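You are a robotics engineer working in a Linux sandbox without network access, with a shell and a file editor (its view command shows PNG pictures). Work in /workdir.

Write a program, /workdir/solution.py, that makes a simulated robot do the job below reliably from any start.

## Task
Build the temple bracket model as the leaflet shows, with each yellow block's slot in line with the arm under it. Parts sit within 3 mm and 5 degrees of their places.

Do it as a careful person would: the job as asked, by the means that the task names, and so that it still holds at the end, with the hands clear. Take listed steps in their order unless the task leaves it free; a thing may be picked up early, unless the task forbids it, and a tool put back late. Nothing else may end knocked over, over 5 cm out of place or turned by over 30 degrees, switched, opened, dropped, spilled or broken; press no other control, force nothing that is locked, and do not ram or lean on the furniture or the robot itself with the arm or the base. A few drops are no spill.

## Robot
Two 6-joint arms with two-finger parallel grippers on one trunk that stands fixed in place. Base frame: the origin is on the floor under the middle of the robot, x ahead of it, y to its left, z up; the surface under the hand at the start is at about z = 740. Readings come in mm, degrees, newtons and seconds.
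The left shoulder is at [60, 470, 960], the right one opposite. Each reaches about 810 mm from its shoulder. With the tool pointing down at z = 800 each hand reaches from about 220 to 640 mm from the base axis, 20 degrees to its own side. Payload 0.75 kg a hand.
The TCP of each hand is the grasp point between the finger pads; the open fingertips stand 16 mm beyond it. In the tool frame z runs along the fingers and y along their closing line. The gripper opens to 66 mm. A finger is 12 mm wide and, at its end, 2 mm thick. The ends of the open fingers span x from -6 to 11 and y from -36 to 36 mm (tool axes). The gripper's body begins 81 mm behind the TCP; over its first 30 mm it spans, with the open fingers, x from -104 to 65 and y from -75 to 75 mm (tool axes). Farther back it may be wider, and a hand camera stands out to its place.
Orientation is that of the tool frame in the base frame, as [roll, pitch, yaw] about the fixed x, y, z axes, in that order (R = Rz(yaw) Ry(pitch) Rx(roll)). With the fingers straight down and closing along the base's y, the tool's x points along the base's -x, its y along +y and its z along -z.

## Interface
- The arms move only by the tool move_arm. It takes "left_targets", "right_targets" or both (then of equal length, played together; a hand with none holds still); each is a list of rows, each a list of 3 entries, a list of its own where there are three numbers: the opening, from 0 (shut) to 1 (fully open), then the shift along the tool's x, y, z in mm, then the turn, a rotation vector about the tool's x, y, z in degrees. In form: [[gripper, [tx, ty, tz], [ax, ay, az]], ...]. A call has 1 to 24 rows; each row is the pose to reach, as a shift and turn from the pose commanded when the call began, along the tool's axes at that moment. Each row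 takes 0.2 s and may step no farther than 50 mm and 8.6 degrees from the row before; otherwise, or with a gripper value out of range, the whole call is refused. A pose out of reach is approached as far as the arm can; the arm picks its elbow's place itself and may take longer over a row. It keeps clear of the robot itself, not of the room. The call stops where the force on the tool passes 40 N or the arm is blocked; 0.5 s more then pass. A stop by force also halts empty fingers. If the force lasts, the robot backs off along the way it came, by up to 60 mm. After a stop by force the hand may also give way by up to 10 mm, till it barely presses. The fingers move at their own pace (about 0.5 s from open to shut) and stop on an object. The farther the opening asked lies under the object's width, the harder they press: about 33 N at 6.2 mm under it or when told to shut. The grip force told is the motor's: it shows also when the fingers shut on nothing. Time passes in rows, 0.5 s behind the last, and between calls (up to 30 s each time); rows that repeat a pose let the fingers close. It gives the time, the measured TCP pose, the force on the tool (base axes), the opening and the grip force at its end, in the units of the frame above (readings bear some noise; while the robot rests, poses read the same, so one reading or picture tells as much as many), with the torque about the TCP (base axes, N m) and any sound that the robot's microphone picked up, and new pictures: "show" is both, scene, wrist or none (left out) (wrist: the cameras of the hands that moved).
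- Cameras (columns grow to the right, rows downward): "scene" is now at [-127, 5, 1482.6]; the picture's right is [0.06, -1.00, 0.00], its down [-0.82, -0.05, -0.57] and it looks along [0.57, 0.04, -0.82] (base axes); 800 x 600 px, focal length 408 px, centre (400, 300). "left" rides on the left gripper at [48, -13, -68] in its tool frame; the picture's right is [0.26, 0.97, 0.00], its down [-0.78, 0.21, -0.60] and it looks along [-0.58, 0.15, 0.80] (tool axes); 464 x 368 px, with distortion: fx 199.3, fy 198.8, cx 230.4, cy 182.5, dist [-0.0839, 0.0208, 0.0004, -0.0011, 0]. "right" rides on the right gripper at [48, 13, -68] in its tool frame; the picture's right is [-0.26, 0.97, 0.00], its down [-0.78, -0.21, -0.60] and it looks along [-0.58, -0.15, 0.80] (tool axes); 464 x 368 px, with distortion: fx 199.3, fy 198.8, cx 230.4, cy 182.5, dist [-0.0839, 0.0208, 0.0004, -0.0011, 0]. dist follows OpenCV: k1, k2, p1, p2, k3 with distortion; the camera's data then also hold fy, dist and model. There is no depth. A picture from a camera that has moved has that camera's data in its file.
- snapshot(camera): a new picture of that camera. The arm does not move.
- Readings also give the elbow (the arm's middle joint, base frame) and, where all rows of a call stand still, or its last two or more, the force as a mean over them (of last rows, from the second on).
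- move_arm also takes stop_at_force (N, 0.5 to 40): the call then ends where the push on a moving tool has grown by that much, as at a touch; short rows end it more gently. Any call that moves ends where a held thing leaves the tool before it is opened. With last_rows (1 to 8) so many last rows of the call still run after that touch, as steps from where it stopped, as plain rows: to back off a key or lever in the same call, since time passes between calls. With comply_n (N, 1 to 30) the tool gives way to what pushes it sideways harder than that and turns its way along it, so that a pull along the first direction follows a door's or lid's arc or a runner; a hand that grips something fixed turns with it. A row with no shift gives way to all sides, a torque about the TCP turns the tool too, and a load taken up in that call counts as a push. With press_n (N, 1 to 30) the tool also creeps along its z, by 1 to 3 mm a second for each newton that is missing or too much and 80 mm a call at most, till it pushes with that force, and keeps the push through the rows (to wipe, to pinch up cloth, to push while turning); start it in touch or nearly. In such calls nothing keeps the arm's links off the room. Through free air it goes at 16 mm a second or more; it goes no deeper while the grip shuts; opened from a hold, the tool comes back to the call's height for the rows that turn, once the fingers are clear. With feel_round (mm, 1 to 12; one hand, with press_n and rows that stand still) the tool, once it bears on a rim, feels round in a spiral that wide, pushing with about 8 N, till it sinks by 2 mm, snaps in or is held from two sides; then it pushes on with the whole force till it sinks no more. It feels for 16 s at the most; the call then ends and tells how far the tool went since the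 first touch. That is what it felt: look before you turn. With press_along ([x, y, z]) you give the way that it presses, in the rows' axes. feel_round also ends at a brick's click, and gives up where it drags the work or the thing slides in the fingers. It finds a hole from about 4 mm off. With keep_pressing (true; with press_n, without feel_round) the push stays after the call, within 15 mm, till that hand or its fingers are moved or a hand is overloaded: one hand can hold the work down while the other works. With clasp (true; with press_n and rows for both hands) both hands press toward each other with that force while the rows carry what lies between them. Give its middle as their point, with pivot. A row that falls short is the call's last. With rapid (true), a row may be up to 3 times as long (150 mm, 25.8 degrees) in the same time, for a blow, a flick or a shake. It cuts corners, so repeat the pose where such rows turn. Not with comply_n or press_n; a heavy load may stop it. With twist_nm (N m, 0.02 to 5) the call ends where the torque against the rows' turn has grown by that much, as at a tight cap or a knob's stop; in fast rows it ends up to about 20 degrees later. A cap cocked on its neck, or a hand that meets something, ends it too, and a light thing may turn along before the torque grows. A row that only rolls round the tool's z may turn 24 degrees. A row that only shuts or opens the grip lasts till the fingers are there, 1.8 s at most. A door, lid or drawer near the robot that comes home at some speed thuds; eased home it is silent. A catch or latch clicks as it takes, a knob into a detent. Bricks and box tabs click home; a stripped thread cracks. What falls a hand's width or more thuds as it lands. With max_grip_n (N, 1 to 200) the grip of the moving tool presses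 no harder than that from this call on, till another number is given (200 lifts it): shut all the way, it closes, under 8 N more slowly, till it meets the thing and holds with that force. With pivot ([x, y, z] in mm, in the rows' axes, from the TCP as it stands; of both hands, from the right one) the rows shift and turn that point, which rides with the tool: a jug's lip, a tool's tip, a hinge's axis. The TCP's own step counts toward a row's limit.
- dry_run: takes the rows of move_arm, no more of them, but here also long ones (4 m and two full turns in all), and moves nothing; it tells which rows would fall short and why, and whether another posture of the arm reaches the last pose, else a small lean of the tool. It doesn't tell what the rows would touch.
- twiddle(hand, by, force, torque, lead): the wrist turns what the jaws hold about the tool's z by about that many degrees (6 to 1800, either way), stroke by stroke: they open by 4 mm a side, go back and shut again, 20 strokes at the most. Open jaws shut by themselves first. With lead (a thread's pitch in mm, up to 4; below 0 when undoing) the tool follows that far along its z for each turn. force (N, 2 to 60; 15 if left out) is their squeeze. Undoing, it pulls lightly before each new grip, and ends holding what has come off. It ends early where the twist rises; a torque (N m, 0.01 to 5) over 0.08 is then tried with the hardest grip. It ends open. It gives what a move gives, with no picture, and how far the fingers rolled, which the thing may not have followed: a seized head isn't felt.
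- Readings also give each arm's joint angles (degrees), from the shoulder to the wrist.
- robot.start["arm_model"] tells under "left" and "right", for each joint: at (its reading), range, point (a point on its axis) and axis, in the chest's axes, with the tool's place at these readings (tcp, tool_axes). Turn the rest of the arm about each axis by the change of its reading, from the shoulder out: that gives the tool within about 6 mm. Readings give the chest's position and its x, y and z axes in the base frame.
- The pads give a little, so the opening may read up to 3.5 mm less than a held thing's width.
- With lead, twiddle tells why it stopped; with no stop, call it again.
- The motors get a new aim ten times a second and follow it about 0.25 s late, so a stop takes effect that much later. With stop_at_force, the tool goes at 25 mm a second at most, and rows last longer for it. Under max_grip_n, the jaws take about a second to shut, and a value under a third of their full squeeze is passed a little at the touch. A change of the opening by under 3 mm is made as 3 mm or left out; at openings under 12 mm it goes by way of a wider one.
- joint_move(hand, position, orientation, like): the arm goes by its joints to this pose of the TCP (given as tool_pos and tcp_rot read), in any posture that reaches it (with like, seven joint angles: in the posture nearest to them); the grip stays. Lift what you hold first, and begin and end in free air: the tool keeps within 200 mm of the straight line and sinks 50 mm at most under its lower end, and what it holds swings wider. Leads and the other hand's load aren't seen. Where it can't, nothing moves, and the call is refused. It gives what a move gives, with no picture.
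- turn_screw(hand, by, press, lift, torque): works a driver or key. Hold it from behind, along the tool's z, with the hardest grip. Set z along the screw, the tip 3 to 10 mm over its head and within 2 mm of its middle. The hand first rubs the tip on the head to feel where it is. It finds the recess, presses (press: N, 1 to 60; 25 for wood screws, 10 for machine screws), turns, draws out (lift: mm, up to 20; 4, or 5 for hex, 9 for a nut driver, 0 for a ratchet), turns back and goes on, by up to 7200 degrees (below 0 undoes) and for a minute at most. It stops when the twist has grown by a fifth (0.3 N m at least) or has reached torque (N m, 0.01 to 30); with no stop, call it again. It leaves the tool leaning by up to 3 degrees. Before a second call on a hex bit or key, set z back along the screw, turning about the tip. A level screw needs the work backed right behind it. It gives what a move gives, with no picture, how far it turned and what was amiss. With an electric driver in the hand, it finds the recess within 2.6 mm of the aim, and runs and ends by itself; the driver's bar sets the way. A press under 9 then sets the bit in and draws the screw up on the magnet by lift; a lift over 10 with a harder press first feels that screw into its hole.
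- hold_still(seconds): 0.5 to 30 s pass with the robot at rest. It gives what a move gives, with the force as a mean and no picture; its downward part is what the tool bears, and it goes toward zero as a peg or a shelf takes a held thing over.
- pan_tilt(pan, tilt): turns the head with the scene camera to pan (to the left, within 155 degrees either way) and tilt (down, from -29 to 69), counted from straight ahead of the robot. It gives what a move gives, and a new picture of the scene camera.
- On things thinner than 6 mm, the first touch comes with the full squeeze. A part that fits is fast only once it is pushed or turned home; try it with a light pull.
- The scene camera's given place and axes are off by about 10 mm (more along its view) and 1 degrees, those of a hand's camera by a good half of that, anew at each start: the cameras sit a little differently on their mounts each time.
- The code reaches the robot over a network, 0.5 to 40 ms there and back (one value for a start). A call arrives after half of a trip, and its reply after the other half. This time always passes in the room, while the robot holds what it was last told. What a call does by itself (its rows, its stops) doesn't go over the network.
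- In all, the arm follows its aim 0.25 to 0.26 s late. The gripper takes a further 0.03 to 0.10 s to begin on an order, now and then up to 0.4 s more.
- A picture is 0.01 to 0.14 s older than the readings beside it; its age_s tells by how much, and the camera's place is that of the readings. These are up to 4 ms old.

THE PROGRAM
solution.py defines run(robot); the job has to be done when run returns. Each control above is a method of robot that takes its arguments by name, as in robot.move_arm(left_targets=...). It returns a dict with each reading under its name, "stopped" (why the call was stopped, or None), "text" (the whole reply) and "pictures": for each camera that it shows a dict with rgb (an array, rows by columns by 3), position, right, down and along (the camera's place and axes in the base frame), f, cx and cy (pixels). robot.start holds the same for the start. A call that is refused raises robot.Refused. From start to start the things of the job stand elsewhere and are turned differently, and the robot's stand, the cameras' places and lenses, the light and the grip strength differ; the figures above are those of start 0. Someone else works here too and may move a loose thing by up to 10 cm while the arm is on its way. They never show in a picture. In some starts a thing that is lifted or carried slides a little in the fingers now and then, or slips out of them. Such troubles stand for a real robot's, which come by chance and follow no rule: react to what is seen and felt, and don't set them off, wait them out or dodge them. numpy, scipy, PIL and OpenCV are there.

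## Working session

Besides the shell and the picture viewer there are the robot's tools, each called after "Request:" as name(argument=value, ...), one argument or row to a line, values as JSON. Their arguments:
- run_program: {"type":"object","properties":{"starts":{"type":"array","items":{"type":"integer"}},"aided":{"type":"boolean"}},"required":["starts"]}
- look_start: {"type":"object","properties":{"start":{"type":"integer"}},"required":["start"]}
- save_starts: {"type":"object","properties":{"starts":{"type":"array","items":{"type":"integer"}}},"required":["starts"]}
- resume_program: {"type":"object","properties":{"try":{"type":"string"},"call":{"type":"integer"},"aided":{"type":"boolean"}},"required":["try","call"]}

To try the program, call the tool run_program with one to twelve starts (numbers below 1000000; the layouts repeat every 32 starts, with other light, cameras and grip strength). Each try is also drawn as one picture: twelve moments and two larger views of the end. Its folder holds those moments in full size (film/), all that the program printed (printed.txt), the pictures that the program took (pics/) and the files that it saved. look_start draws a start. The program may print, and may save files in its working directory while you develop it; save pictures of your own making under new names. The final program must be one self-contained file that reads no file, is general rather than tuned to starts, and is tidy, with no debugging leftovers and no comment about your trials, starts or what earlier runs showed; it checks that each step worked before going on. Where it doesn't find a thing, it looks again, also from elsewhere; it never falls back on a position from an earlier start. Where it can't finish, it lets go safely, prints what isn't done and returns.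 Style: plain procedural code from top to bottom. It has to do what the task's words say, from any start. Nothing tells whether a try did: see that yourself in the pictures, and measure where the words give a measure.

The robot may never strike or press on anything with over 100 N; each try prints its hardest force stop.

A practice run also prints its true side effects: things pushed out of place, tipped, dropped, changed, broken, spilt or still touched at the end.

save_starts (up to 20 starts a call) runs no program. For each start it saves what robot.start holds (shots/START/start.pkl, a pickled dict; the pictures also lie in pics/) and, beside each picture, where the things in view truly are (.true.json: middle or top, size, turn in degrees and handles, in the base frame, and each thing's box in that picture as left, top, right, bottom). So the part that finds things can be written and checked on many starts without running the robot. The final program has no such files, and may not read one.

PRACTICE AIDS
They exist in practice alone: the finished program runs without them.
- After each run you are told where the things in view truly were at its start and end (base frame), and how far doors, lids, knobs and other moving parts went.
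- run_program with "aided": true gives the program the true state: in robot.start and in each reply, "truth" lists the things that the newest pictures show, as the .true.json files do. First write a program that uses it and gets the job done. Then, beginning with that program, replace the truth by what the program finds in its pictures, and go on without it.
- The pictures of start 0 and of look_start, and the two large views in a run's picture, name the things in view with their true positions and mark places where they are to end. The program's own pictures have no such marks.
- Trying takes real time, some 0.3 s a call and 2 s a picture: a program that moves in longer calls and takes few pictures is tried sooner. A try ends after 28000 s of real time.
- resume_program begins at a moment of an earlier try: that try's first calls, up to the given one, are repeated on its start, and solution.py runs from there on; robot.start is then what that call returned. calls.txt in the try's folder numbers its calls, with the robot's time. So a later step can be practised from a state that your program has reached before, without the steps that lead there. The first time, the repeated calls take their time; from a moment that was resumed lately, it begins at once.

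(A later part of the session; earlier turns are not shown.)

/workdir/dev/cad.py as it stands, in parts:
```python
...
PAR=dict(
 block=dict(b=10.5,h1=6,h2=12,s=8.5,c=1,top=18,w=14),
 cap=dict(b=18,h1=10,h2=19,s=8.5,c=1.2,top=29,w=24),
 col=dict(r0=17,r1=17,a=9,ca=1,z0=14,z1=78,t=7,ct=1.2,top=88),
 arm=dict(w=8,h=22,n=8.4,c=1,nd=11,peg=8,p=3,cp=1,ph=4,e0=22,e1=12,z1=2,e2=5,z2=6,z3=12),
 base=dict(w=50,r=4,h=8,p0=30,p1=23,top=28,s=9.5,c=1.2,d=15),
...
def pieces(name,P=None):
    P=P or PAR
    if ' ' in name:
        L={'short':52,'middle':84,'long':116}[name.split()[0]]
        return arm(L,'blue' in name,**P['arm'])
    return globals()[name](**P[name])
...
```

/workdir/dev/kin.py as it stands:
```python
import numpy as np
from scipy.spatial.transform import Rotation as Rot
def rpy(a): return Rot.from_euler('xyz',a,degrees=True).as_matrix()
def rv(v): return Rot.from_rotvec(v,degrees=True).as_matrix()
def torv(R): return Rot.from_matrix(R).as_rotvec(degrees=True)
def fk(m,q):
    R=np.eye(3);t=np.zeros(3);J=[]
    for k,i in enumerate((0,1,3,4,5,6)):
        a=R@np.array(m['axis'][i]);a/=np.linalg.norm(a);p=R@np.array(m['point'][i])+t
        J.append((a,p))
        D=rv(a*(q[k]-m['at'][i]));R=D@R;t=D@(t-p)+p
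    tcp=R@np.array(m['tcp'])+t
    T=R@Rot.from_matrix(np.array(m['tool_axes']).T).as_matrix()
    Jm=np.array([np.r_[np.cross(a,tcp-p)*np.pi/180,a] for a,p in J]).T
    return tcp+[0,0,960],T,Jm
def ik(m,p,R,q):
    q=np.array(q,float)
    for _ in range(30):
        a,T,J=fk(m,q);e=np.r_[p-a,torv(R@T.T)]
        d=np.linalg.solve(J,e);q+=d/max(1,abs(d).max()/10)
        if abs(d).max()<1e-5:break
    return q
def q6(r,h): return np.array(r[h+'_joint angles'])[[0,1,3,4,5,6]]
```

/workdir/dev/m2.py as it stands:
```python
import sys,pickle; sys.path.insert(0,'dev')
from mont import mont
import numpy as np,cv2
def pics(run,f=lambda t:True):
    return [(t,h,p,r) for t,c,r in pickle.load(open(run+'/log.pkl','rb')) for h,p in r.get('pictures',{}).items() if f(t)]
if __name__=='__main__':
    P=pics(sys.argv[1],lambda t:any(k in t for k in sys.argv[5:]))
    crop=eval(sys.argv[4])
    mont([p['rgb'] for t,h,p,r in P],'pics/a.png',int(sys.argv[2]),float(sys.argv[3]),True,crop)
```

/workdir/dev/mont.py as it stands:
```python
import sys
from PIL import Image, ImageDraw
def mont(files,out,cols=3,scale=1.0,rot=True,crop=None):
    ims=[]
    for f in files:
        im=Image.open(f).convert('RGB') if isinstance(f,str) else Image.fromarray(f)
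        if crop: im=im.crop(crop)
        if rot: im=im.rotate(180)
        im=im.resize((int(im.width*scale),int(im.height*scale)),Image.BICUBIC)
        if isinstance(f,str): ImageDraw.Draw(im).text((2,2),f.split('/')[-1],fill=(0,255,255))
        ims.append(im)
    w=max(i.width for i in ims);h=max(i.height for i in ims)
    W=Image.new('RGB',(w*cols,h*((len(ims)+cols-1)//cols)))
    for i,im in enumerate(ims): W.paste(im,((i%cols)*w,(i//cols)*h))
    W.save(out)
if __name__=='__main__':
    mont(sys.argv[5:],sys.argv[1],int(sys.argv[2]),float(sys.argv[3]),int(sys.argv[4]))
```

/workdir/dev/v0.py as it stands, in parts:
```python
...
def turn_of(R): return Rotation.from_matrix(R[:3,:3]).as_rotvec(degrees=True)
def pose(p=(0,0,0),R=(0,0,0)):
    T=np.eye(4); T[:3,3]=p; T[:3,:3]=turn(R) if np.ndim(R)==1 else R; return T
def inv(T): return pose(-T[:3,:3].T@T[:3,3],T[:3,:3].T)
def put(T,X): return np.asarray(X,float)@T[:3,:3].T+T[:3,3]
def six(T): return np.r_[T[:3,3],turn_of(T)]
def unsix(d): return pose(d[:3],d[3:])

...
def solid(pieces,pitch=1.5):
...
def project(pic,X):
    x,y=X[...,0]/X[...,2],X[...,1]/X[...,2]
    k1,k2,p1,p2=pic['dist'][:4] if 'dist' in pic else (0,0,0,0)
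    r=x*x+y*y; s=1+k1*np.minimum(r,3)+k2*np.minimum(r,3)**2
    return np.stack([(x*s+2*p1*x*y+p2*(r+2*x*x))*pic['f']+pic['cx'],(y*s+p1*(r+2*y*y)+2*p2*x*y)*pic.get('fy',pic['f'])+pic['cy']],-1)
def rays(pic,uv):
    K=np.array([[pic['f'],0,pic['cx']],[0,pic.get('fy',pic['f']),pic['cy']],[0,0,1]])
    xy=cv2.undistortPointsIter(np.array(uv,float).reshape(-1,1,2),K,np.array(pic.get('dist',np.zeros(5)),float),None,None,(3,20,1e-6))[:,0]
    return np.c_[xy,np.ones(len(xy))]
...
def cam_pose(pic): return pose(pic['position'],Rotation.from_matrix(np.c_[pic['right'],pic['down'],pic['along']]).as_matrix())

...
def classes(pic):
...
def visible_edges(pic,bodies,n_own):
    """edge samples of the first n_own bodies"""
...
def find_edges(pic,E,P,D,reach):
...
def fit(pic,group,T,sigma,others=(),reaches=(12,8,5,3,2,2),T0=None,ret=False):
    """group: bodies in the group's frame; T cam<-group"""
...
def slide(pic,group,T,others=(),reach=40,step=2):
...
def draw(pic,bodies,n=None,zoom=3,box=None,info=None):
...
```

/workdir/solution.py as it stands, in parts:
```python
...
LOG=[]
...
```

View /workdir/pics/a.png

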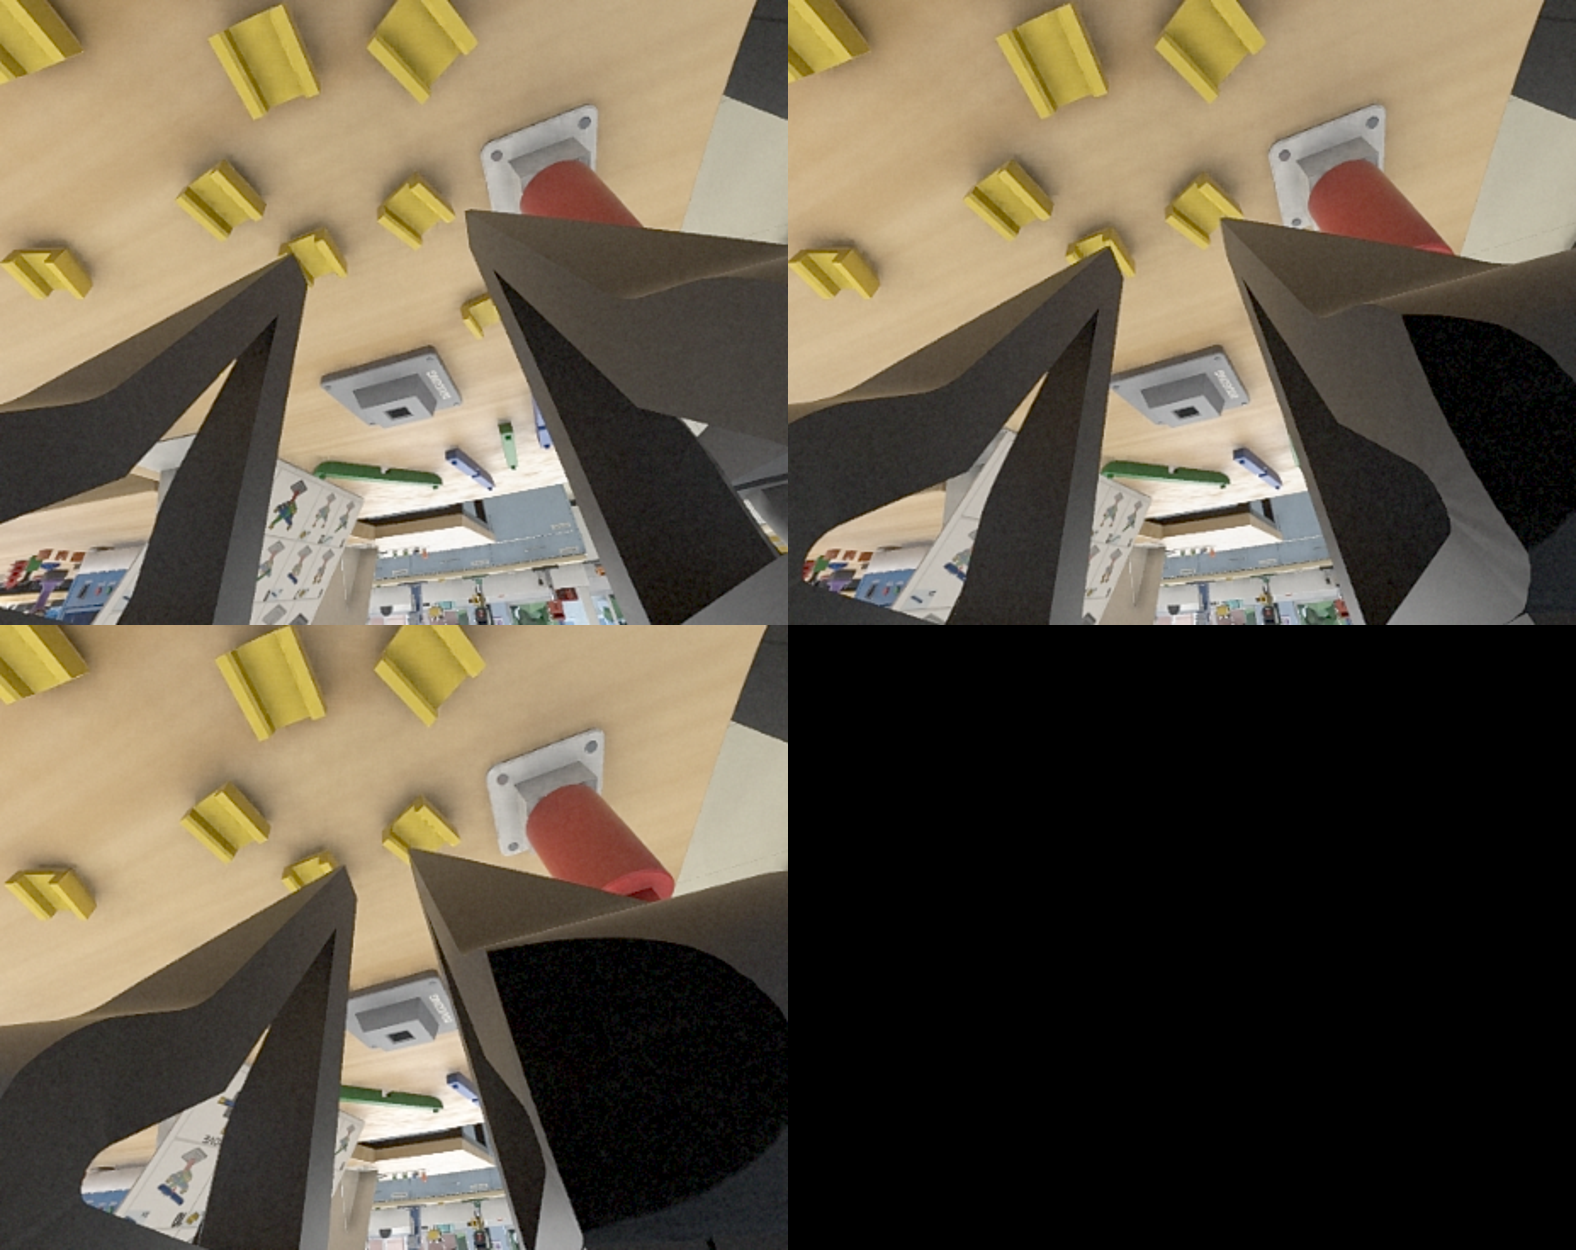

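```bash
cd /workdir; cat > dev/t8.py <<'E'
import sys; sys.path.insert(0,'dev')
from m2 import *
from cad import *
from kin import rpy
np.set_printoptions(precision=1,suppress=True,linewidth=200)
def tool(r,h): return pose(r[h+'_tool_pos'],rpy(r[h+'_tcp_rot']))
P=[x for x in pics('runs/008_start0',lambda t:t=='fing') if x[1]=='right']
C=inv(tool(P[0][3],'right'))@cam_pose(P[0][2]);print(C[:3,3])
def tri(side,uvs):
    A=0;b=0
    for (t,h,p,r),uv in zip(P,uvs):
        d=C[:3,:3]@rays(p,[(np.array(uv)+.5)/1.7-.5])[0];d/=np.linalg.norm(d);o=C[:3,3]-[0,side*r['right_grip_width']/2,0]
        M=np.eye(3)-np.outer(d,d);A=A+M;b=b+M@o
    return np.linalg.solve(A,b)
print(tri(-1,[(293,253),(322,247),(345,241)]),tri(-1,[(307,285),(335,280),(356,273)]),tri(-1,[(112,393),(157,390),(200,380)]))
print(tri(1,[(467,210),(434,218),(410,225)]),tri(1,[(470,245),(438,253),(414,257)]),tri(1,[(632,300),(530,315),(462,325)]))
print('hole apex',tri(-1,[(277,316),(311,308),(336,303)]),'inner knee',tri(-1,[(128,476),(181,472),(224,466)]))
print('ridge',tri(1,[(770,243),(722,263),(655,277)]),tri(-1,[(0,408),(47,398),(95,392)]))
E
python3 dev/t8.py; python3 - <<'E'
import sys; sys.path.insert(0,'/workdir/dev')
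from m2 import *
P=pics('runs/007_start0',lambda t:t in('blk_under','green_under','cap_under'))
print([(i,t,h) for i,(t,h,p,r) in enumerate(P)])
mont([(255*(P[i][2]['rgb']/255.)**.6).astype('u1') for i in (0,2,3,4,12,13)],'pics/a.png',3,1.15,True)
E
```

```text
[ 47.2  12.6 -67.9]
[15.3 -0.1  9.8] [ 5.6 -0.3  9.4] [ 23.4 -10.2 -40.6]
[15.   0.6 10.4] [ 7.2 -0.2  7.7] [ 27.8   5.6 -45.8]
hole apex [ 9.6 -1.8 -8.7] inner knee [ 16.6  -7.5 -48.5]
ridge [ 20.6  30.1 -34.8] [ 29.5 -16.4 -46.2]
[(0, 'blk_under', 'left'), (1, 'blk_under', 'left'), (2, 'blk_under', 'left'), (3, 'blk_under', 'left'), (4, 'blk_under', 'left'), (5, 'cap_under', 'left'), (6, 'cap_under', 'left'), (7, 'cap_under', 'left'), (8, 'cap_under', 'left'), (9, 'cap_under', 'left'), (10, 'green_under', 'right'), (11, 'green_under', 'right'), (12, 'green_under', 'right'), (13, 'green_under', 'right'), (14, 'green_under', 'right')]
```

View /workdir/pics/a.png

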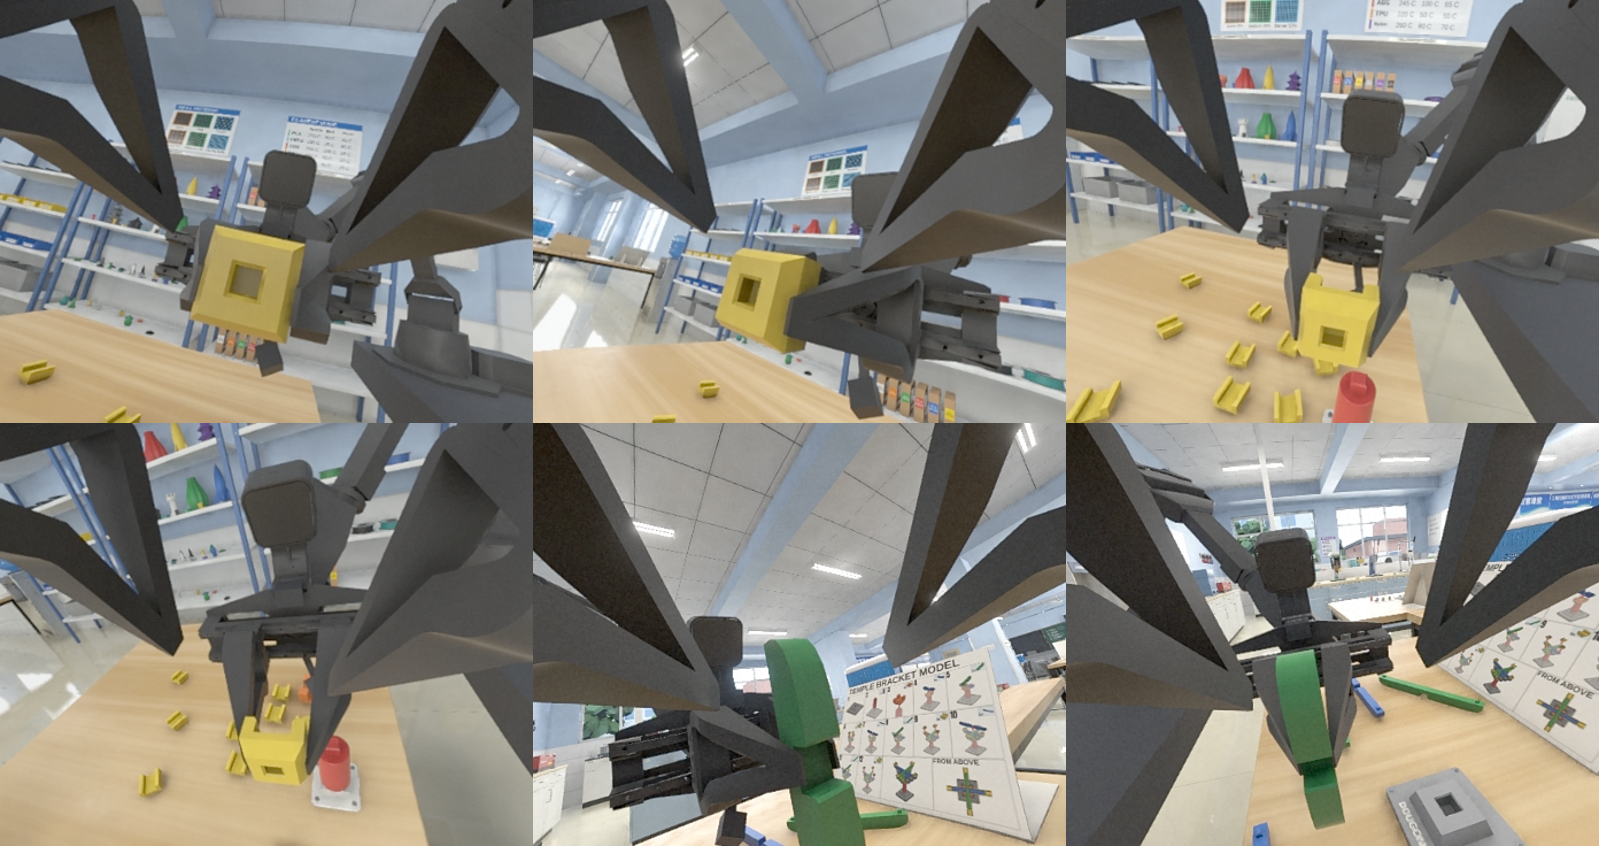

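```bash
cd /workdir; cat > dev/t9.py <<'E'
import sys,glob,copy; sys.path.insert(0,'dev')
from m2 import *
from cad import *
import v0
from kin import rpy
np.set_printoptions(precision=2,suppress=True,linewidth=200)
def tool(r,h): return pose(r[h+'_tool_pos'],rpy(r[h+'_tcp_rot']))
F=dict(z0=16,xa=-3,xb=7,y0=0,t0=1.5,xa1=-20,y1=6,xb1=20,xd1=20,t1=18)
def finger(z0,xa,xb,y0,t0,xa1,y1,xb1,xd1,t1):
    return np.array([(xa,y0,z0),(xb,y0,z0),(xa,y0+t0,z0),(xb,y0+t0,z0),(xa1,y1,-30),(xb1,y1,-30),(xa1,t1,-30),(xd1,t1,-30)],float)
def pair(F,w): return [(finger(**F)+[0,w/2,0])*[1,s,1] for s in (1,-1)]
cams=[]
for run in sorted(glob.glob('runs/008_*')):
    P=pics(run,lambda t:t in('fing','over'))
    for h in('left','right'):
        L=[(p,r[h+'_grip_width']) for t,hh,p,r in P if hh==h]
        if len(L)<3: continue
        t,hh,p,r=[x for x in P if x[1]==h][-1]
        T0=inv(cam_pose(p))@tool(r,h)
        for p,w in L:
            c=classes(p); g=cv2.GaussianBlur(p['flt'],(0,0),.6).max(2); ref=np.median(g[:130]); c[6]=np.clip((.6-g/ref)/.15+.5,0,1)
        cams.append([run[9:]+h[0],L,T0,T0.copy()])
for c in cams:
    p,w=c[1][0]; g=[(solid(pair(F,w)),np.eye(4),'dark')]
    T=c[2]
    tips=[x for x in c[1]]
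    T,sc=slide(p,g,T,reach=40); c[3]=T
names=list(F)
for it,reach in enumerate((14,12,10,8,8,6,6,4,4,3,3,2,2)):
    H=np.eye(len(names))/3**2;b=np.zeros(len(names));st=[];rs=[]
    for c in cams:
        T=c[3];A=0;r=0
        for p,w in c[1]:
            s=solid(pair(F,w),.8)
            E=visible_edges(p,[(s,T,'dark')],1);X=put(inv(T),E['P'])
            uv,n,off,ww=find_edges(p,E,E['P'],E['D'],reach);i=E['idx']
            ww=ww*E['outline']*(X[:,2]>-24)/(1+(off/max(.5,reach/3))**2)*.3/max(.5,reach/3)**2
            Jp=np.stack([((project(p,put(T@unsix(.02*e),X))-uv)*n).sum(1)/.02 for e in np.eye(6)],1)
            Jd=[]
            for k in names:
                G=dict(F);G[k]+=.01;d=(np.vstack(pair(G,w))-s['V'])/.01
                Jd.append(((project(p,put(T,X+.02*(d[s['I'][i]]*(1-s['W'][i])+d[s['J'][i]]*s['W'][i])))-uv)*n).sum(1)/.02)
            J=np.c_[Jp,np.array(Jd).T];A=A+J.T@(J*ww[:,None]);r=r+J.T@(ww*off);rs+=list(off[ww>.02])
        pr=np.diag(1/np.array([4,4,4,.5,.5,.5])**2);A[:6,:6]+=pr;r[:6]-=pr@six(inv(c[2])@T)
        K=A[6:,:6]@np.linalg.inv(A[:6,:6]);H+=A[6:,6:]-K@A[:6,6:];b+=r[6:]-K@r[:6];st.append((A,r))
    d=np.linalg.solve(H,b)
    for k,x in zip(names,d):F[k]=round(F[k]+float(x),2)
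    for c,(A,r) in zip(cams,st): c[3]=c[3]@unsix(np.linalg.solve(A[:6,:6],r[:6]-A[:6,6:]@d))
    print(it,len(rs),np.median(np.abs(rs)).round(2),F)
for c in cams: print(c[0],six(inv(c[2])@c[3]))
mont([draw(p,[(solid(pair(F,w)),c[3],'dark')],zoom=1.3,box=390) for c in cams[:20:5] for p,w in c[1][-4:]],'pics/a.png',4)
E
python3 dev/t9.py
```

```text
Traceback (most recent call last):
  File "/workdir/dev/t9.py", line 14, in <module>
    P=pics(run,lambda t:t in('fing','over'))
  File "/workdir/dev/m2.py", line 5, in pics
    return [(t,h,p,r) for t,c,r in pickle.load(open(run+'/log.pkl','rb')) for h,p in r.get('pictures',{}).items() if f(t)]
                                               ~~~~^^^^^^^^^^^^^^^^^^^^^
FileNotFoundError: [Errno 2] No such file or directory: 'runs/008_start12/log.pkl'
```

View /workdir/pics/a.png

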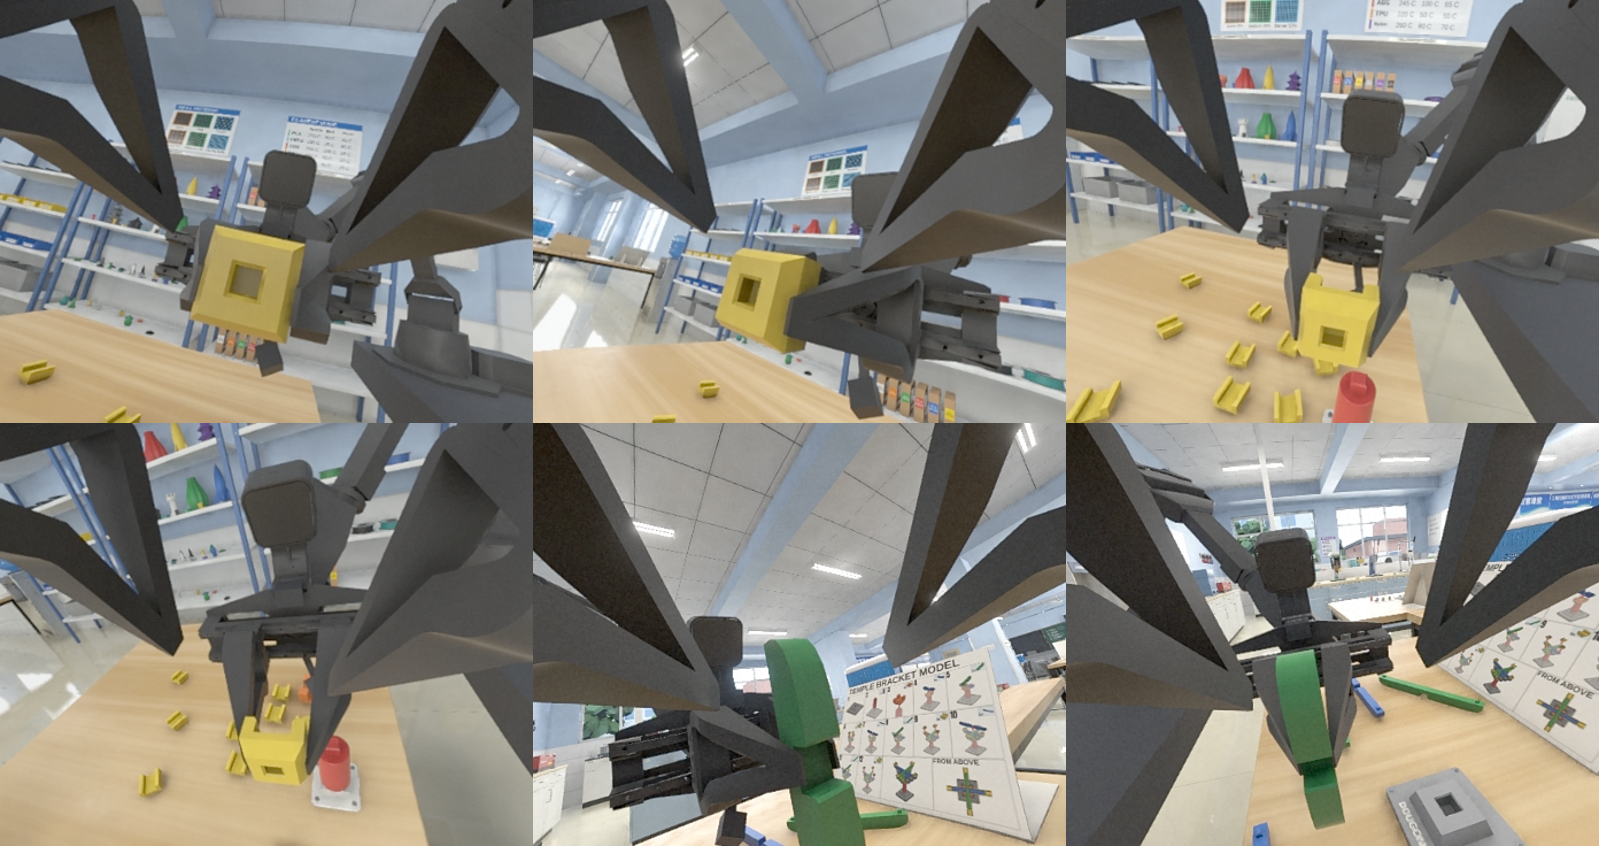

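```bash
cd /workdir; sed -i "s#for run in sorted(glob.glob('runs/008_\*')):#for run in sorted(x[:-8] for x in glob.glob('runs/008_*/log.pkl')):#" dev/t9.py; python3 dev/t9.py
```

```text
0 0 nan {'z0': 15.7, 'xa': -2.84, 'xb': 7.13, 'y0': -0.0, 't0': 2.16, 'xa1': -18.73, 'y1': 4.34, 'xb1': 20.0, 'xd1': 16.83, 't1': 21.45}
1 0 nan {'z0': 16.03, 'xa': -2.71, 'xb': 7.13, 'y0': -0.06, 't0': 1.84, 'xa1': -19.18, 'y1': 4.52, 'xb1': 19.65, 'xd1': 16.3, 't1': 22.13}
2 17653 0.13 {'z0': 16.2, 'xa': -2.69, 'xb': 7.17, 'y0': -0.04, 't0': 1.76, 'xa1': -19.18, 'y1': 4.53, 'xb1': 17.91, 'xd1': 16.31, 't1': 22.23}
3 18499 0.11 {'z0': 16.27, 'xa': -2.67, 'xb': 7.2, 'y0': -0.03, 't0': 1.76, 'xa1': -19.15, 'y1': 4.54, 'xb1': 15.52, 'xd1': 16.37, 't1': 22.22}
4 18548 0.1 {'z0': 16.27, 'xa': -2.73, 'xb': 7.14, 'y0': -0.02, 't0': 1.76, 'xa1': -19.2, 'y1': 4.53, 'xb1': 14.06, 'xd1': 16.32, 't1': 22.2}
5 18730 0.1 {'z0': 16.27, 'xa': -2.78, 'xb': 7.09, 'y0': -0.01, 't0': 1.77, 'xa1': -19.26, 'y1': 4.54, 'xb1': 12.99, 'xd1': 16.28, 't1': 22.2}
6 18716 0.09 {'z0': 16.27, 'xa': -2.83, 'xb': 7.03, 'y0': -0.01, 't0': 1.77, 'xa1': -19.3, 'y1': 4.54, 'xb1': 12.5, 'xd1': 16.23, 't1': 22.19}
7 19082 0.09 {'z0': 16.27, 'xa': -2.86, 'xb': 7.01, 'y0': -0.01, 't0': 1.78, 'xa1': -19.36, 'y1': 4.56, 'xb1': 12.19, 'xd1': 16.2, 't1': 22.2}
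8 19080 0.08 {'z0': 16.27, 'xa': -2.89, 'xb': 6.98, 'y0': -0.01, 't0': 1.78, 'xa1': -19.38, 'y1': 4.55, 'xb1': 12.11, 'xd1': 16.17, 't1': 22.2}
9 19222 0.08 {'z0': 16.26, 'xa': -2.89, 'xb': 6.97, 'y0': -0.01, 't0': 1.78, 'xa1': -19.41, 'y1': 4.56, 'xb1': 12.07, 'xd1': 16.16, 't1': 22.21}
10 19220 0.08 {'z0': 16.26, 'xa': -2.9, 'xb': 6.97, 'y0': -0.01, 't0': 1.78, 'xa1': -19.42, 'y1': 4.56, 'xb1': 12.06, 'xd1': 16.15, 't1': 22.21}
11 19263 0.08 {'z0': 16.25, 'xa': -2.89, 'xb': 6.97, 'y0': -0.01, 't0': 1.79, 'xa1': -19.45, 'y1': 4.57, 'xb1': 12.08, 'xd1': 16.13, 't1': 22.22}
12 19264 0.08 {'z0': 16.25, 'xa': -2.89, 'xb': 6.97, 'y0': -0.01, 't0': 1.79, 'xa1': -19.45, 'y1': 4.57, 'xb1': 12.08, 'xd1': 16.13, 't1': 22.22}
start0l [1.03 8.48 0.66 0.03 0.48 0.21]
start0r [ 8.33 -0.67 -5.66 -0.25 -0.53  0.32]
start1l [ 1.59 -3.22 -4.16  0.53 -0.57 -0.12]
start1r [ 4.84 -1.64  6.22 -0.91  0.44 -0.09]
start13l [-3.82 -4.94  5.79 -0.45 -0.05  0.47]
start13r [-0.04 -1.08  0.01 -0.69 -0.19 -0.36]
start16l [ 2.72  0.76 -0.52  0.15  0.89  0.33]
start16r [ 0.77  1.26 -0.46 -0.32 -0.22 -0.07]
start18l [-6.07 -0.7   1.42 -0.18  0.07  0.51]
start18r [-0.09 -7.5   2.99  0.09  0.09 -0.18]
start19l [ 0.43 -3.49  0.89  0.84 -0.25  0.11]
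start19r [ 3.17  0.57 -2.92  0.03  0.12  0.17]
start2l [-7.46  5.51  4.72  0.28 -0.22  0.05]
start2r [-0.29  4.35 -4.98  0.3   0.05 -0.48]
start4l [ 1.85  1.18 -8.24 -0.63 -0.01  0.27]
start4r [-9.54  3.23  7.89 -0.09 -0.41  0.3 ]
start7l [-4.71 -0.8   4.49  0.01  0.05  0.08]
start7r [-0.69  1.63 -4.35  0.57  0.12 -0.49]
start8l [ 4.98  4.35  3.34 -0.01 -0.11  0.2 ]
start8r [ 2.97 -4.36 -7.11  0.53 -0.45  0.16]
numpy/_core/fromnumeric.py:3860: RuntimeWarning: Mean of empty slice.
  return _methods._mean(a, axis=axis, dtype=dtype,
numpy/_core/_methods.py:144: RuntimeWarning: invalid value encountered in scalar divide
  ret = ret.dtype.type(ret / rcount)
```

```bash
cd /workdir; cat > dev/t10.py <<'E'
import sys,glob,copy,json; sys.path.insert(0,'dev')
from m2 import *
from cad import *
from kin import rpy,fk,q6
np.set_printoptions(precision=2,suppress=True,linewidth=200)
PAR.update(json.load(open('dev/par.json')))
def tool(r,h): return pose(r[h+'_tool_pos'],rpy(r[h+'_tcp_rot']))
st=pickle.load(open('shots/0/start.pkl','rb'))
P=pics('runs/006_start0')
print(len(P),set(h for t,h,p,r in P))
g=[(solid(pieces('base')),np.eye(4),'grey')]
W=pose([505,75,747]);prev=None
off={'left':unsix(np.array([1.03,8.48,.66,.03,.48,.21])),'right':unsix(np.array([8.33,-.67,-5.66,-.25,-.53,.32]))}
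D=np.eye(4)
for t,h,p,r in P:
    T=D@inv(cam_pose(p))@W
    if prev is None: T,sc=slide(p,g,T)
    T,q,sd,I=fit(p,g,T,[8,8,8,5,5,5],ret=True)
    D=T@inv(inv(cam_pose(p))@W)
    true=W@inv(T)@inv(cam_pose(p))@tool(r,h)@off[h]
    rd=tool(r,h)
    e=np.r_[true[:3,3]-rd[:3,3],turn_of(true@inv(rd))]
    qq=q6(r,h)
    print(t,round(q,2),'dq',(qq-prev[0]) if prev else qq,'err',e)
    prev=(qq,e)
print(sd)
E
python3 dev/t10.py
```

```text
54 {'left'}
x 0.7 dq [45.  34.2 85.7 -8.6 53.9 49.6] err [ -4.54 -13.12 -12.51   0.73  -2.04  -2.72]Traceback (most recent call last):
  File "/workdir/dev/t10.py", line 20, in <module>
    true=W@inv(T)@inv(cam_pose(p))@tool(r,h)@off[h]
                                   ~~~~^^^^^
  File "/workdir/dev/t10.py", line 7, in tool
    def tool(r,h): return pose(r[h+'_tool_pos'],rpy(r[h+'_tcp_rot']))
                               ~^^^^^^^^^^^^^^^
KeyError: 'left_tool_pos'
```

```bash
cd /workdir; python3 - <<'E'
import re
s=open('dev/m2.py').read()
s=s.replace("""    return [(t,h,p,r) for t,c,r in pickle.load(open(run+'/log.pkl','rb')) for h,p in r.get('pictures',{}).items() if f(t)]""","""    out=[];last=None
    for t,c,r in pickle.load(open(run+'/log.pkl','rb')):
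        if 'left_tool_pos' in r: last=r
        out+=[(t,h,p,{**(last or {}),**r}) for h,p in r.get('pictures',{}).items() if f(t)]
    return out""")
open('dev/m2.py','w').write(s)
E
python3 dev/t10.py
```

```text
54 {'left'}
x 0.7 dq [45.  34.2 85.7 -8.6 53.9 49.6] err [ -4.54 -13.12 -12.51   0.73  -2.04  -2.72]
snap 0.72 dq [0. 0. 0. 0. 0. 0.] err [ -4.49 -13.01 -12.64   0.67  -2.06  -2.76]
snap 0.72 dq [0. 0. 0. 0. 0. 0.] err [ -4.53 -13.18 -12.53   0.76  -2.04  -2.71]
snap 0.71 dq [0. 0. 0. 0. 0. 0.] err [ -4.5  -12.97 -12.62   0.66  -2.06  -2.78]
same 0.71 dq [0. 0. 0. 0. 0. 0.] err [ -4.48 -13.01 -12.67   0.66  -2.07  -2.76]
same 0.7 dq [0. 0. 0. 0. 0. 0.] err [ -4.53 -13.05 -12.54   0.7   -2.03  -2.74]
same 0.72 dq [0. 0. 0. 0. 0. 0.] err [ -4.46 -13.08 -12.73   0.7   -2.09  -2.76]
j0 0.10 0.73 dq [0.1 0.  0.  0.  0.  0.1] err [ -4.73 -12.99 -12.82   0.71  -2.09  -2.72]
j0 0.20 0.73 dq [0.1 0.  0.  0.  0.  0. ] err [ -4.75 -12.62 -12.83   0.56  -2.08  -2.81]
j0 0.30 0.75 dq [0.1 0.  0.  0.  0.  0.1] err [ -4.43 -12.72 -12.78   0.58  -2.06  -2.85]
j0 0.40 0.73 dq [0.1 0.  0.  0.  0.1 0.1] err [ -4.6  -12.8  -12.73   0.66  -2.05  -2.73]
j0 0.60 0.72 dq [ 0.3  0.   0.  -0.1 -0.4  0. ] err [ -4.48 -12.66 -12.46   0.67  -2.15  -2.76]
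j0 1.00 0.7 dq [0.4 0.  0.  0.  0.1 0. ] err [ -4.56 -12.35 -12.23   0.74  -2.05  -2.78]
j0 1.50 0.67 dq [0.5 0.  0.  0.  0.2 0. ] err [ -4.33 -12.2  -11.83   0.65  -1.94  -2.7 ]
j0 1.00 0.68 dq [0. 0. 0. 0. 0. 0.] err [ -4.29 -12.06 -11.82   0.6   -1.95  -2.76]
j0 0.60 0.7 dq [-0.6  0.   0.   0.2 -0.2  0. ] err [ -4.46 -12.43 -12.17   0.73  -2.05  -2.8 ]
j0 0.30 0.7 dq [-0.1  0.   0.   0.   0.1 -0.1] err [ -4.39 -12.59 -12.49   0.79  -2.08  -2.76]
j0 0.00 0.74 dq [-0.4  0.  -0.1  0.   0.   0. ] err [ -4.61 -12.79 -12.6    0.87  -2.07  -2.64]
j0 -0.50 0.73 dq [-0.4  0.   0.  -0.4 -0.2  0. ] err [ -4.75 -13.1  -12.49   0.76  -2.1   -2.65]
j0 -1.00 0.73 dq [-0.5  0.   0.   0.   0.2  0.1] err [ -5.12 -13.22 -12.98   0.7   -2.1   -2.76]
j0 0.00 0.73 dq [ 0.4  0.   0.1  0.2 -0.1  0.1] err [ -4.63 -12.81 -12.81   0.62  -2.09  -2.81]
j3 1.00 0.74 dq [0.  0.  0.  0.7 0.1 0. ] err [ -4.63 -12.86 -12.51   0.67  -2.05  -2.77]
j3 2.00 0.73 dq [ 0.   0.   0.   1.  -0.2  0. ] err [ -4.6  -12.58 -12.64   0.76  -2.07  -2.67]
j3 1.00 0.73 dq [ 0.   0.   0.  -0.8  0.4  0. ] err [ -4.65 -12.8  -12.29   0.77  -1.98  -2.7 ]
j3 0.00 0.72 dq [ 0.   0.   0.  -0.8 -0.2  0. ] err [ -4.73 -13.58 -12.42   0.9   -2.04  -2.62]
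j3 -1.00 0.75 dq [ 0.1  0.   0.  -1.2  0.   0. ] err [ -4.9  -13.74 -12.51   0.92  -2.02  -2.66]
j3 -2.00 0.73 dq [ 0.   0.   0.  -0.7  0.3  0. ] err [ -4.49 -13.73 -12.73   0.83  -2.15  -2.71]
j3 0.00 0.74 dq [ 0.   0.   0.   1.9 -0.6  0. ] err [ -4.6  -12.66 -12.82   0.6   -2.13  -2.81]
j4 0.30 0.73 dq [ 0.   0.   0.  -0.2 -0.1  0. ] err [ -4.58 -12.73 -12.82   0.64  -2.1   -2.78]
j4 0.60 0.72 dq [0.1 0.  0.  0.  0.9 0. ] err [ -4.5  -13.22 -12.78   0.72  -2.1   -2.7 ]
j4 1.00 0.73 dq [0.1 0.  0.  0.  0.1 0.1] err [ -4.29 -12.73 -12.65   0.66  -2.06  -2.85]
j4 2.00 0.67 dq [0.  0.  0.  0.  0.8 0. ] err [ -4.4  -13.11 -12.46   0.77  -2.06  -2.7 ]
j4 1.00 0.69 dq [ 0.   0.   0.   0.  -0.1  0. ] err [ -4.42 -13.11 -12.47   0.82  -2.05  -2.73]
j4 0.00 0.7 dq [ 0.   0.   0.  -0.1 -1.   0. ] err [ -4.83 -12.88 -12.37   0.68  -2.03  -2.76]
j4 -1.00 0.75 dq [ 0.   0.   0.   0.1 -1.2  0. ] err [ -4.81 -12.8  -12.7    0.72  -2.12  -2.79]
j4 -2.00 0.75 dq [ 0.   0.   0.   0.  -0.8  0.1] err [ -5.11 -12.61 -12.27   0.73  -1.94  -2.8 ]
j4 0.00 0.73 dq [0.  0.  0.  0.1 1.3 0. ] err [ -4.72 -12.59 -12.79   0.67  -2.16  -2.79]
j5 2.00 0.74 dq [0.  0.  0.  0.  0.4 1.5] err [ -4.61 -12.99 -12.62   0.81  -2.07  -2.65]
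j5 4.00 0.71 dq [0.  0.  0.  0.  0.1 1.7] err [ -4.64 -12.61 -12.83   0.7   -2.08  -2.76]
j5 2.00 0.74 dq [ 0.   0.   0.  -0.2 -0.3 -0.7] err [ -4.56 -12.63 -12.67   0.61  -2.09  -2.77]
j5 0.00 0.73 dq [ 0.   0.   0.   0.1  0.3 -2.2] err [ -4.83 -13.04 -12.73   0.72  -2.08  -2.67]
j5 -2.00 0.74 dq [ 0.   0.   0.   0.1  0.  -1.9] err [ -4.59 -12.77 -12.61   0.71  -2.05  -2.74]
j5 -4.00 0.73 dq [ 0.   0.   0.  -0.2 -0.4 -1.9] err [ -4.51 -12.9  -12.62   0.66  -2.11  -2.82]
j5 0.00 0.73 dq [0.  0.  0.  0.  0.1 3.3] err [ -4.5  -12.72 -12.76   0.71  -2.13  -2.75]
j2 1.00 0.72 dq [0.  0.  0.4 0.1 0.1 0. ] err [ -4.69 -13.14 -12.2    0.77  -2.05  -2.72]
j2 2.00 0.62 dq [0.  0.  0.9 0.  0.2 0. ] err [ -4.25 -13.48 -12.32   0.73  -2.13  -2.78]
j2 0.00 0.73 dq [ 0.   0.  -1.1  0.1 -0.2  0. ] err [ -4.53 -13.37 -12.64   0.86  -2.14  -2.6 ]
j2 -2.00 0.78 dq [ 0.   0.  -2.1 -0.1  0.2  0. ] err [ -5.28 -13.18 -13.14   1.06  -2.08  -2.46]
j2 0.00 0.75 dq [ 0.   0.   1.3  0.  -0.5  0. ] err [ -5.05 -12.68 -12.23   0.77  -1.98  -2.77]
j1 -2.00 0.76 dq [ 0.  -0.7  0.3 -0.1 -0.2 -0.1] err [ -5.03 -12.76 -13.08   0.77  -2.1   -2.65]
j1 -3.00 0.79 dq [ 0.  -1.2  0.   0.2  0.1  0. ] err [ -5.33 -12.94 -13.82   0.89  -2.15  -2.61]
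j1 0.00 0.75 dq [ 0.   1.3  0.  -0.1  0.3  0.1] err [ -4.85 -12.61 -12.87   0.72  -2.05  -2.73]
j1 1.00 0.69 dq [0.  1.1 0.1 0.  0.3 0. ] err [ -4.83 -13.15 -12.47   0.82  -2.19  -2.7 ]
j1 0.00 0.71 dq [ 0.   0.   0.   0.  -0.2  0. ] err [ -4.81 -12.71 -12.41   0.68  -2.14  -2.77]
[0.43 0.16 0.36 0.47 0.32 0.34]
```

```bash
cd /workdir; python3 - <<'E'
import pickle,numpy as np
np.set_printoptions(precision=2,suppress=True,linewidth=200)
for s in (0,5):
    st=pickle.load(open(f'shots/{s}/start.pkl','rb'))
    if s==0: print([k for k in st]); print({k:(v if k!='rgb' else v.shape) for k,v in st['pictures']['left'].items()})
    for h in ('left','right')[:2 if s==0 else 1]:
        m=st['arm_model'][h]
        for k,v in m.items(): print(h,k,v)
    print(st['chest position'],st['chest axes'])
E
cat shots/0/pics/000_scene.true.json | head -c 600
```

```text
['stopped', 'text', 'clock', 'left_tool_pos', 'left_tcp_rot', 'left_ft_force', 'left_ft_torque', 'left_grip_width', 'left_finger_force', 'left_joint angles', 'left_elbow', 'right_tool_pos', 'right_tcp_rot', 'right_ft_force', 'right_ft_torque', 'right_grip_width', 'right_finger_force', 'right_joint angles', 'right_elbow', 'chest position', 'chest axes', 'head pan, tilt', 'pictures', 'arm_model']
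{'position': array([ 326.1,  179. , 1067.1]), 'right': array([-0.25,  0.97,  0.02]), 'down': array([0.79, 0.19, 0.59]), 'along': array([ 0.56,  0.16, -0.81]), 'f': 199.3, 'cx': 230.4, 'cy': 182.5, 'fy': 198.8, 'dist': array([-0.08,  0.02,  0.  , -0.  ,  0.  ]), 'model': 'radial', 'age_s': 0.029, 'rgb': (368, 464, 3)}
left at [41.87, 13.02, 0.0, 84.52, 0.05, 83.85, 41.56]
left range [[-175.0, 175.0], [-104.0, 70.0], [0.0, 0.0], [2.0, 178.0], [-175.0, 175.0], [-105.0, 126.0], [-175.0, 175.0]]
left point [[60.0, 470.0, -48.0], [60.0, 470.0, 0.0], [60.0, 470.0, 0.0], [153.5, 386.2, 278.9], [301.2, 253.8, 252.6], [375.0, 187.7, 239.5], [373.1, 189.3, 134.8]]
left axis [[0.0, 0.0, -1.0], [0.6674, 0.7447, 0.0], [0.0, 0.0, 0.0], [0.6674, 0.7447, 0.0], [-0.7383, 0.6616, 0.1311], [0.6673, 0.7448, -0.0009], [0.0185, -0.0154, 0.9997]]
left slides [False, False, False, False, False, False, False]
left tcp [371.4, 190.8, 39.8]
left tool_axes [[-0.9998, 0.0043, 0.0178], [0.0045, 0.9999, 0.0154], [-0.0178, 0.0154, -0.9997]]
right at [52.47, 19.01, 0.0, 69.49, 0.11, 92.85, 52.09]
right range [[-175.0, 175.0], [-104.0, 70.0], [0.0, 0.0], [2.0, 178.0], [-175.0, 175.0], [-105.0, 126.0], [-175.0, 175.0]]
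right point [[60.0, -470.0, -48.1], [60.0, -470.0, 0.0], [60.0, -470.0, 0.0], [153.8, -347.9, 264.3], [275.6, -189.3, 269.5], [336.5, -110.0, 272.1], [334.8, -111.9, 167.4]]
right axis [[0.0, 0.0, 1.0], [-0.793, 0.6092, 0.0], [0.0, 0.0, 0.0], [-0.793, 0.6092, 0.0], [0.609, 0.7928, 0.0262], [-0.7931, 0.6091, 0.002], [-0.0158, -0.0174, -0.9997]]
right slides [False, False, False, False, False, False, False]
right tcp [333.4, -113.5, 72.4]
right tool_axes [[-0.9999, -0.0059, 0.0151], [-0.0061, 0.9998, -0.0173], [-0.015, -0.0174, -0.9997]]
[0.2, -0.1, 960.0] [[1.0, 0.0, 0.0], [0.0, 1.0, 0.0], [0.0, 0.0, 1.0]]
left at [51.04, 12.81, 0.0, 83.14, 0.06, 85.34, 50.88]
left range [[-175.0, 175.0], [-104.0, 70.0], [0.0, 0.0], [2.0, 178.0], [-175.0, 175.0], [-105.0, 126.0], [-175.0, 175.0]]
left point [[60.0, 470.0, -48.1], [60.0, 470.0, 0.0], [60.0, 470.0, 0.0], [138.3, 373.1, 279.3], [263.4, 218.4, 258.6], [325.9, 141.1, 248.3], [324.4, 142.9, 143.5]]
left axis [[0.0, 0.0, -1.0], [0.7776, 0.6288, 0.0], [0.0, 0.0, 0.0], [0.7776, 0.6288, 0.0], [-0.6254, 0.7734, 0.1036], [0.7775, 0.6288, -0.001], [0.0148, -0.0168, 0.9997]]
left slides [False, False, False, False, False, False, False]
left tcp [323.1, 144.5, 48.6]
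left tool_axes [[-0.9999, 0.0018, 0.0141], [0.002, 0.9999, 0.0168], [-0.014, 0.0168, -0.9998]]
[-0.1, 0.0, 959.9] [[1.0, 0.0, 0.0], [0.0, 1.0, 0.0], [0.0, 0.0, 1.0]]
{"time_s": 0.0, "things": [{"name": "red column", "centre": [370.0, -95.0, 789.0], "size": [34.0, 36.0, 88.0], "yaw": -90.0, "tilt": 0, "foot_top_z": [745.0, 833.0], "box": [453, 280, 473, 309]}, {"name": "capital block", "centre": [401.0, -238.0, 754.0], "size": [48.0, 48.0, 29.0], "yaw": -98.0, "tilt": 0, "foot_top_z": [740.0, 769.0], "box": [514, 282, 539, 308]}, {"name": "short blue arm", "centre": [310.0, 70.0, 753.0], "size": [104.0, 16.0, 26.0], "yaw": -85.0, "tilt": 0, "foot_top_z": [740.0, 766.0], "box": [357, 319, 407, 331]}, {"name": "short green arm", "centre": [320.0, 279.0, 753.0
```

```bash
cd /workdir; mkdir -p src; cat > dev/e1.py <<'E'
import numpy as np, cv2, pickle
from scipy.spatial.transform import Rotation
def turn(v): return cv2.Rodrigues(np.radians(np.array(v,float)))[0]
def turn_of(R): return Rotation.from_matrix(R[:3,:3]).as_rotvec(degrees=True)
def pose(p=(0,0,0),R=(0,0,0)):
    T=np.eye(4); T[:3,3]=p; T[:3,:3]=turn(R) if np.ndim(R)==1 else R; return T
def inv(T): return pose(-T[:3,:3].T@T[:3,3],T[:3,:3].T)
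def six(T): return np.r_[T[:3,3],turn_of(T)]
SH={'left':np.array([60,470,960.]),'right':np.array([60,-470,960.])}
U,F,H=305.9,300.,199.8
def fk(h,a):
    return pose(SH[h],[0,0,a[0]])@pose(R=[0,a[1],0])@pose([0,0,U],[0,a[2],0])@pose([0,0,F],[0,0,a[3]])@pose(R=[0,a[4],0])@pose([0,0,H],[0,0,a[5]])
def ik(h,T):
    w=T[:3,3]-H*T[:3,2]-SH[h]; a0=np.degrees(np.arctan2(w[1],w[0]))
    a2=np.arccos(np.clip((w@w-U*U-F*F)/(2*U*F),-1,1))
    a1=np.degrees(np.arctan2(np.hypot(w[0],w[1]),w[2])-np.arctan2(F*np.sin(a2),U+F*np.cos(a2)));a2=np.degrees(a2)
    M=(turn([0,0,a0])@turn([0,a1+a2,0])).T@T[:3,:3]
    return np.r_[a0,a1,a2,np.degrees([np.arctan2(M[1,2],M[0,2]),np.arccos(M[2,2]),np.arctan2(M[2,1],-M[2,0])])]
def read(r,h): return pose(r[h+'_tool_pos'],Rotation.from_euler('xyz',r[h+'_tcp_rot'],degrees=True).as_matrix())
def run(robot):
    h='left';LOG=[]
    T=pose([470,40,930],turn([0,-25,0])@turn([0,180,0]))
    r=robot.joint_move(hand=h,position=T[:3,3].tolist(),orientation=Rotation.from_matrix(T[:3,:3]).as_euler('xyz',degrees=True).tolist())
    S=dict(cmd=ik(h,T))
    print(S['cmd'],ik(h,read(r,h)),r[h+'_joint angles'])
    def step(tag,d,n=1,hold=0,g=.4,**kw):
        T0=fk(h,S['cmd']);rows=[]
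        for k in list(range(1,n+1))+[n]*hold:
            x=six(inv(T0)@fk(h,S['cmd']+np.array(d)*k/n));rows.append([g,x[:3].tolist(),x[3:].tolist()])
        r=robot.move_arm(**{h+'_targets':rows},**kw);S['cmd']=S['cmd']+d
        LOG.append((tag,S['cmd'].copy(),ik(h,read(r,h)),r['clock'],r['stopped']))
    e=np.eye(6)
    step('init',-3*e[1]);step('init',3*e[1],4)
    for i in range(8): step('null',0*e[0])
    for i in range(12): step('tiny',.01*e[0])
    for i in range(12): step('roll',.5*e[5])
    for i in range(12): step('rollhold',-.5*e[5],1,4)
    for i in range(12): step('rollslow',.5*e[5],6)
    for s in (1,-1):
        for i in range(14): step('pitch',.1*s*e[4])
    for s in (1,-1):
        for i in range(14): step('pitchhold',.1*s*e[4],1,4)
    for s in (1,-1):
        for i in range(14): step('pitchslow',.1*s*e[4],5)
    for j in (0,1,2,3):
        for s in (1,-1):
            for i in range(22 if j in(1,2) else 14): step('j%d'%j,.1*s*e[j])
    for s in (1,-1):
        for i in range(22): step('j1slow',.1*s*e[1],5)
    pickle.dump(LOG,open('log.pkl','wb'))
E
cp dev/e1.py solution.py
```

```text
(no output)
```

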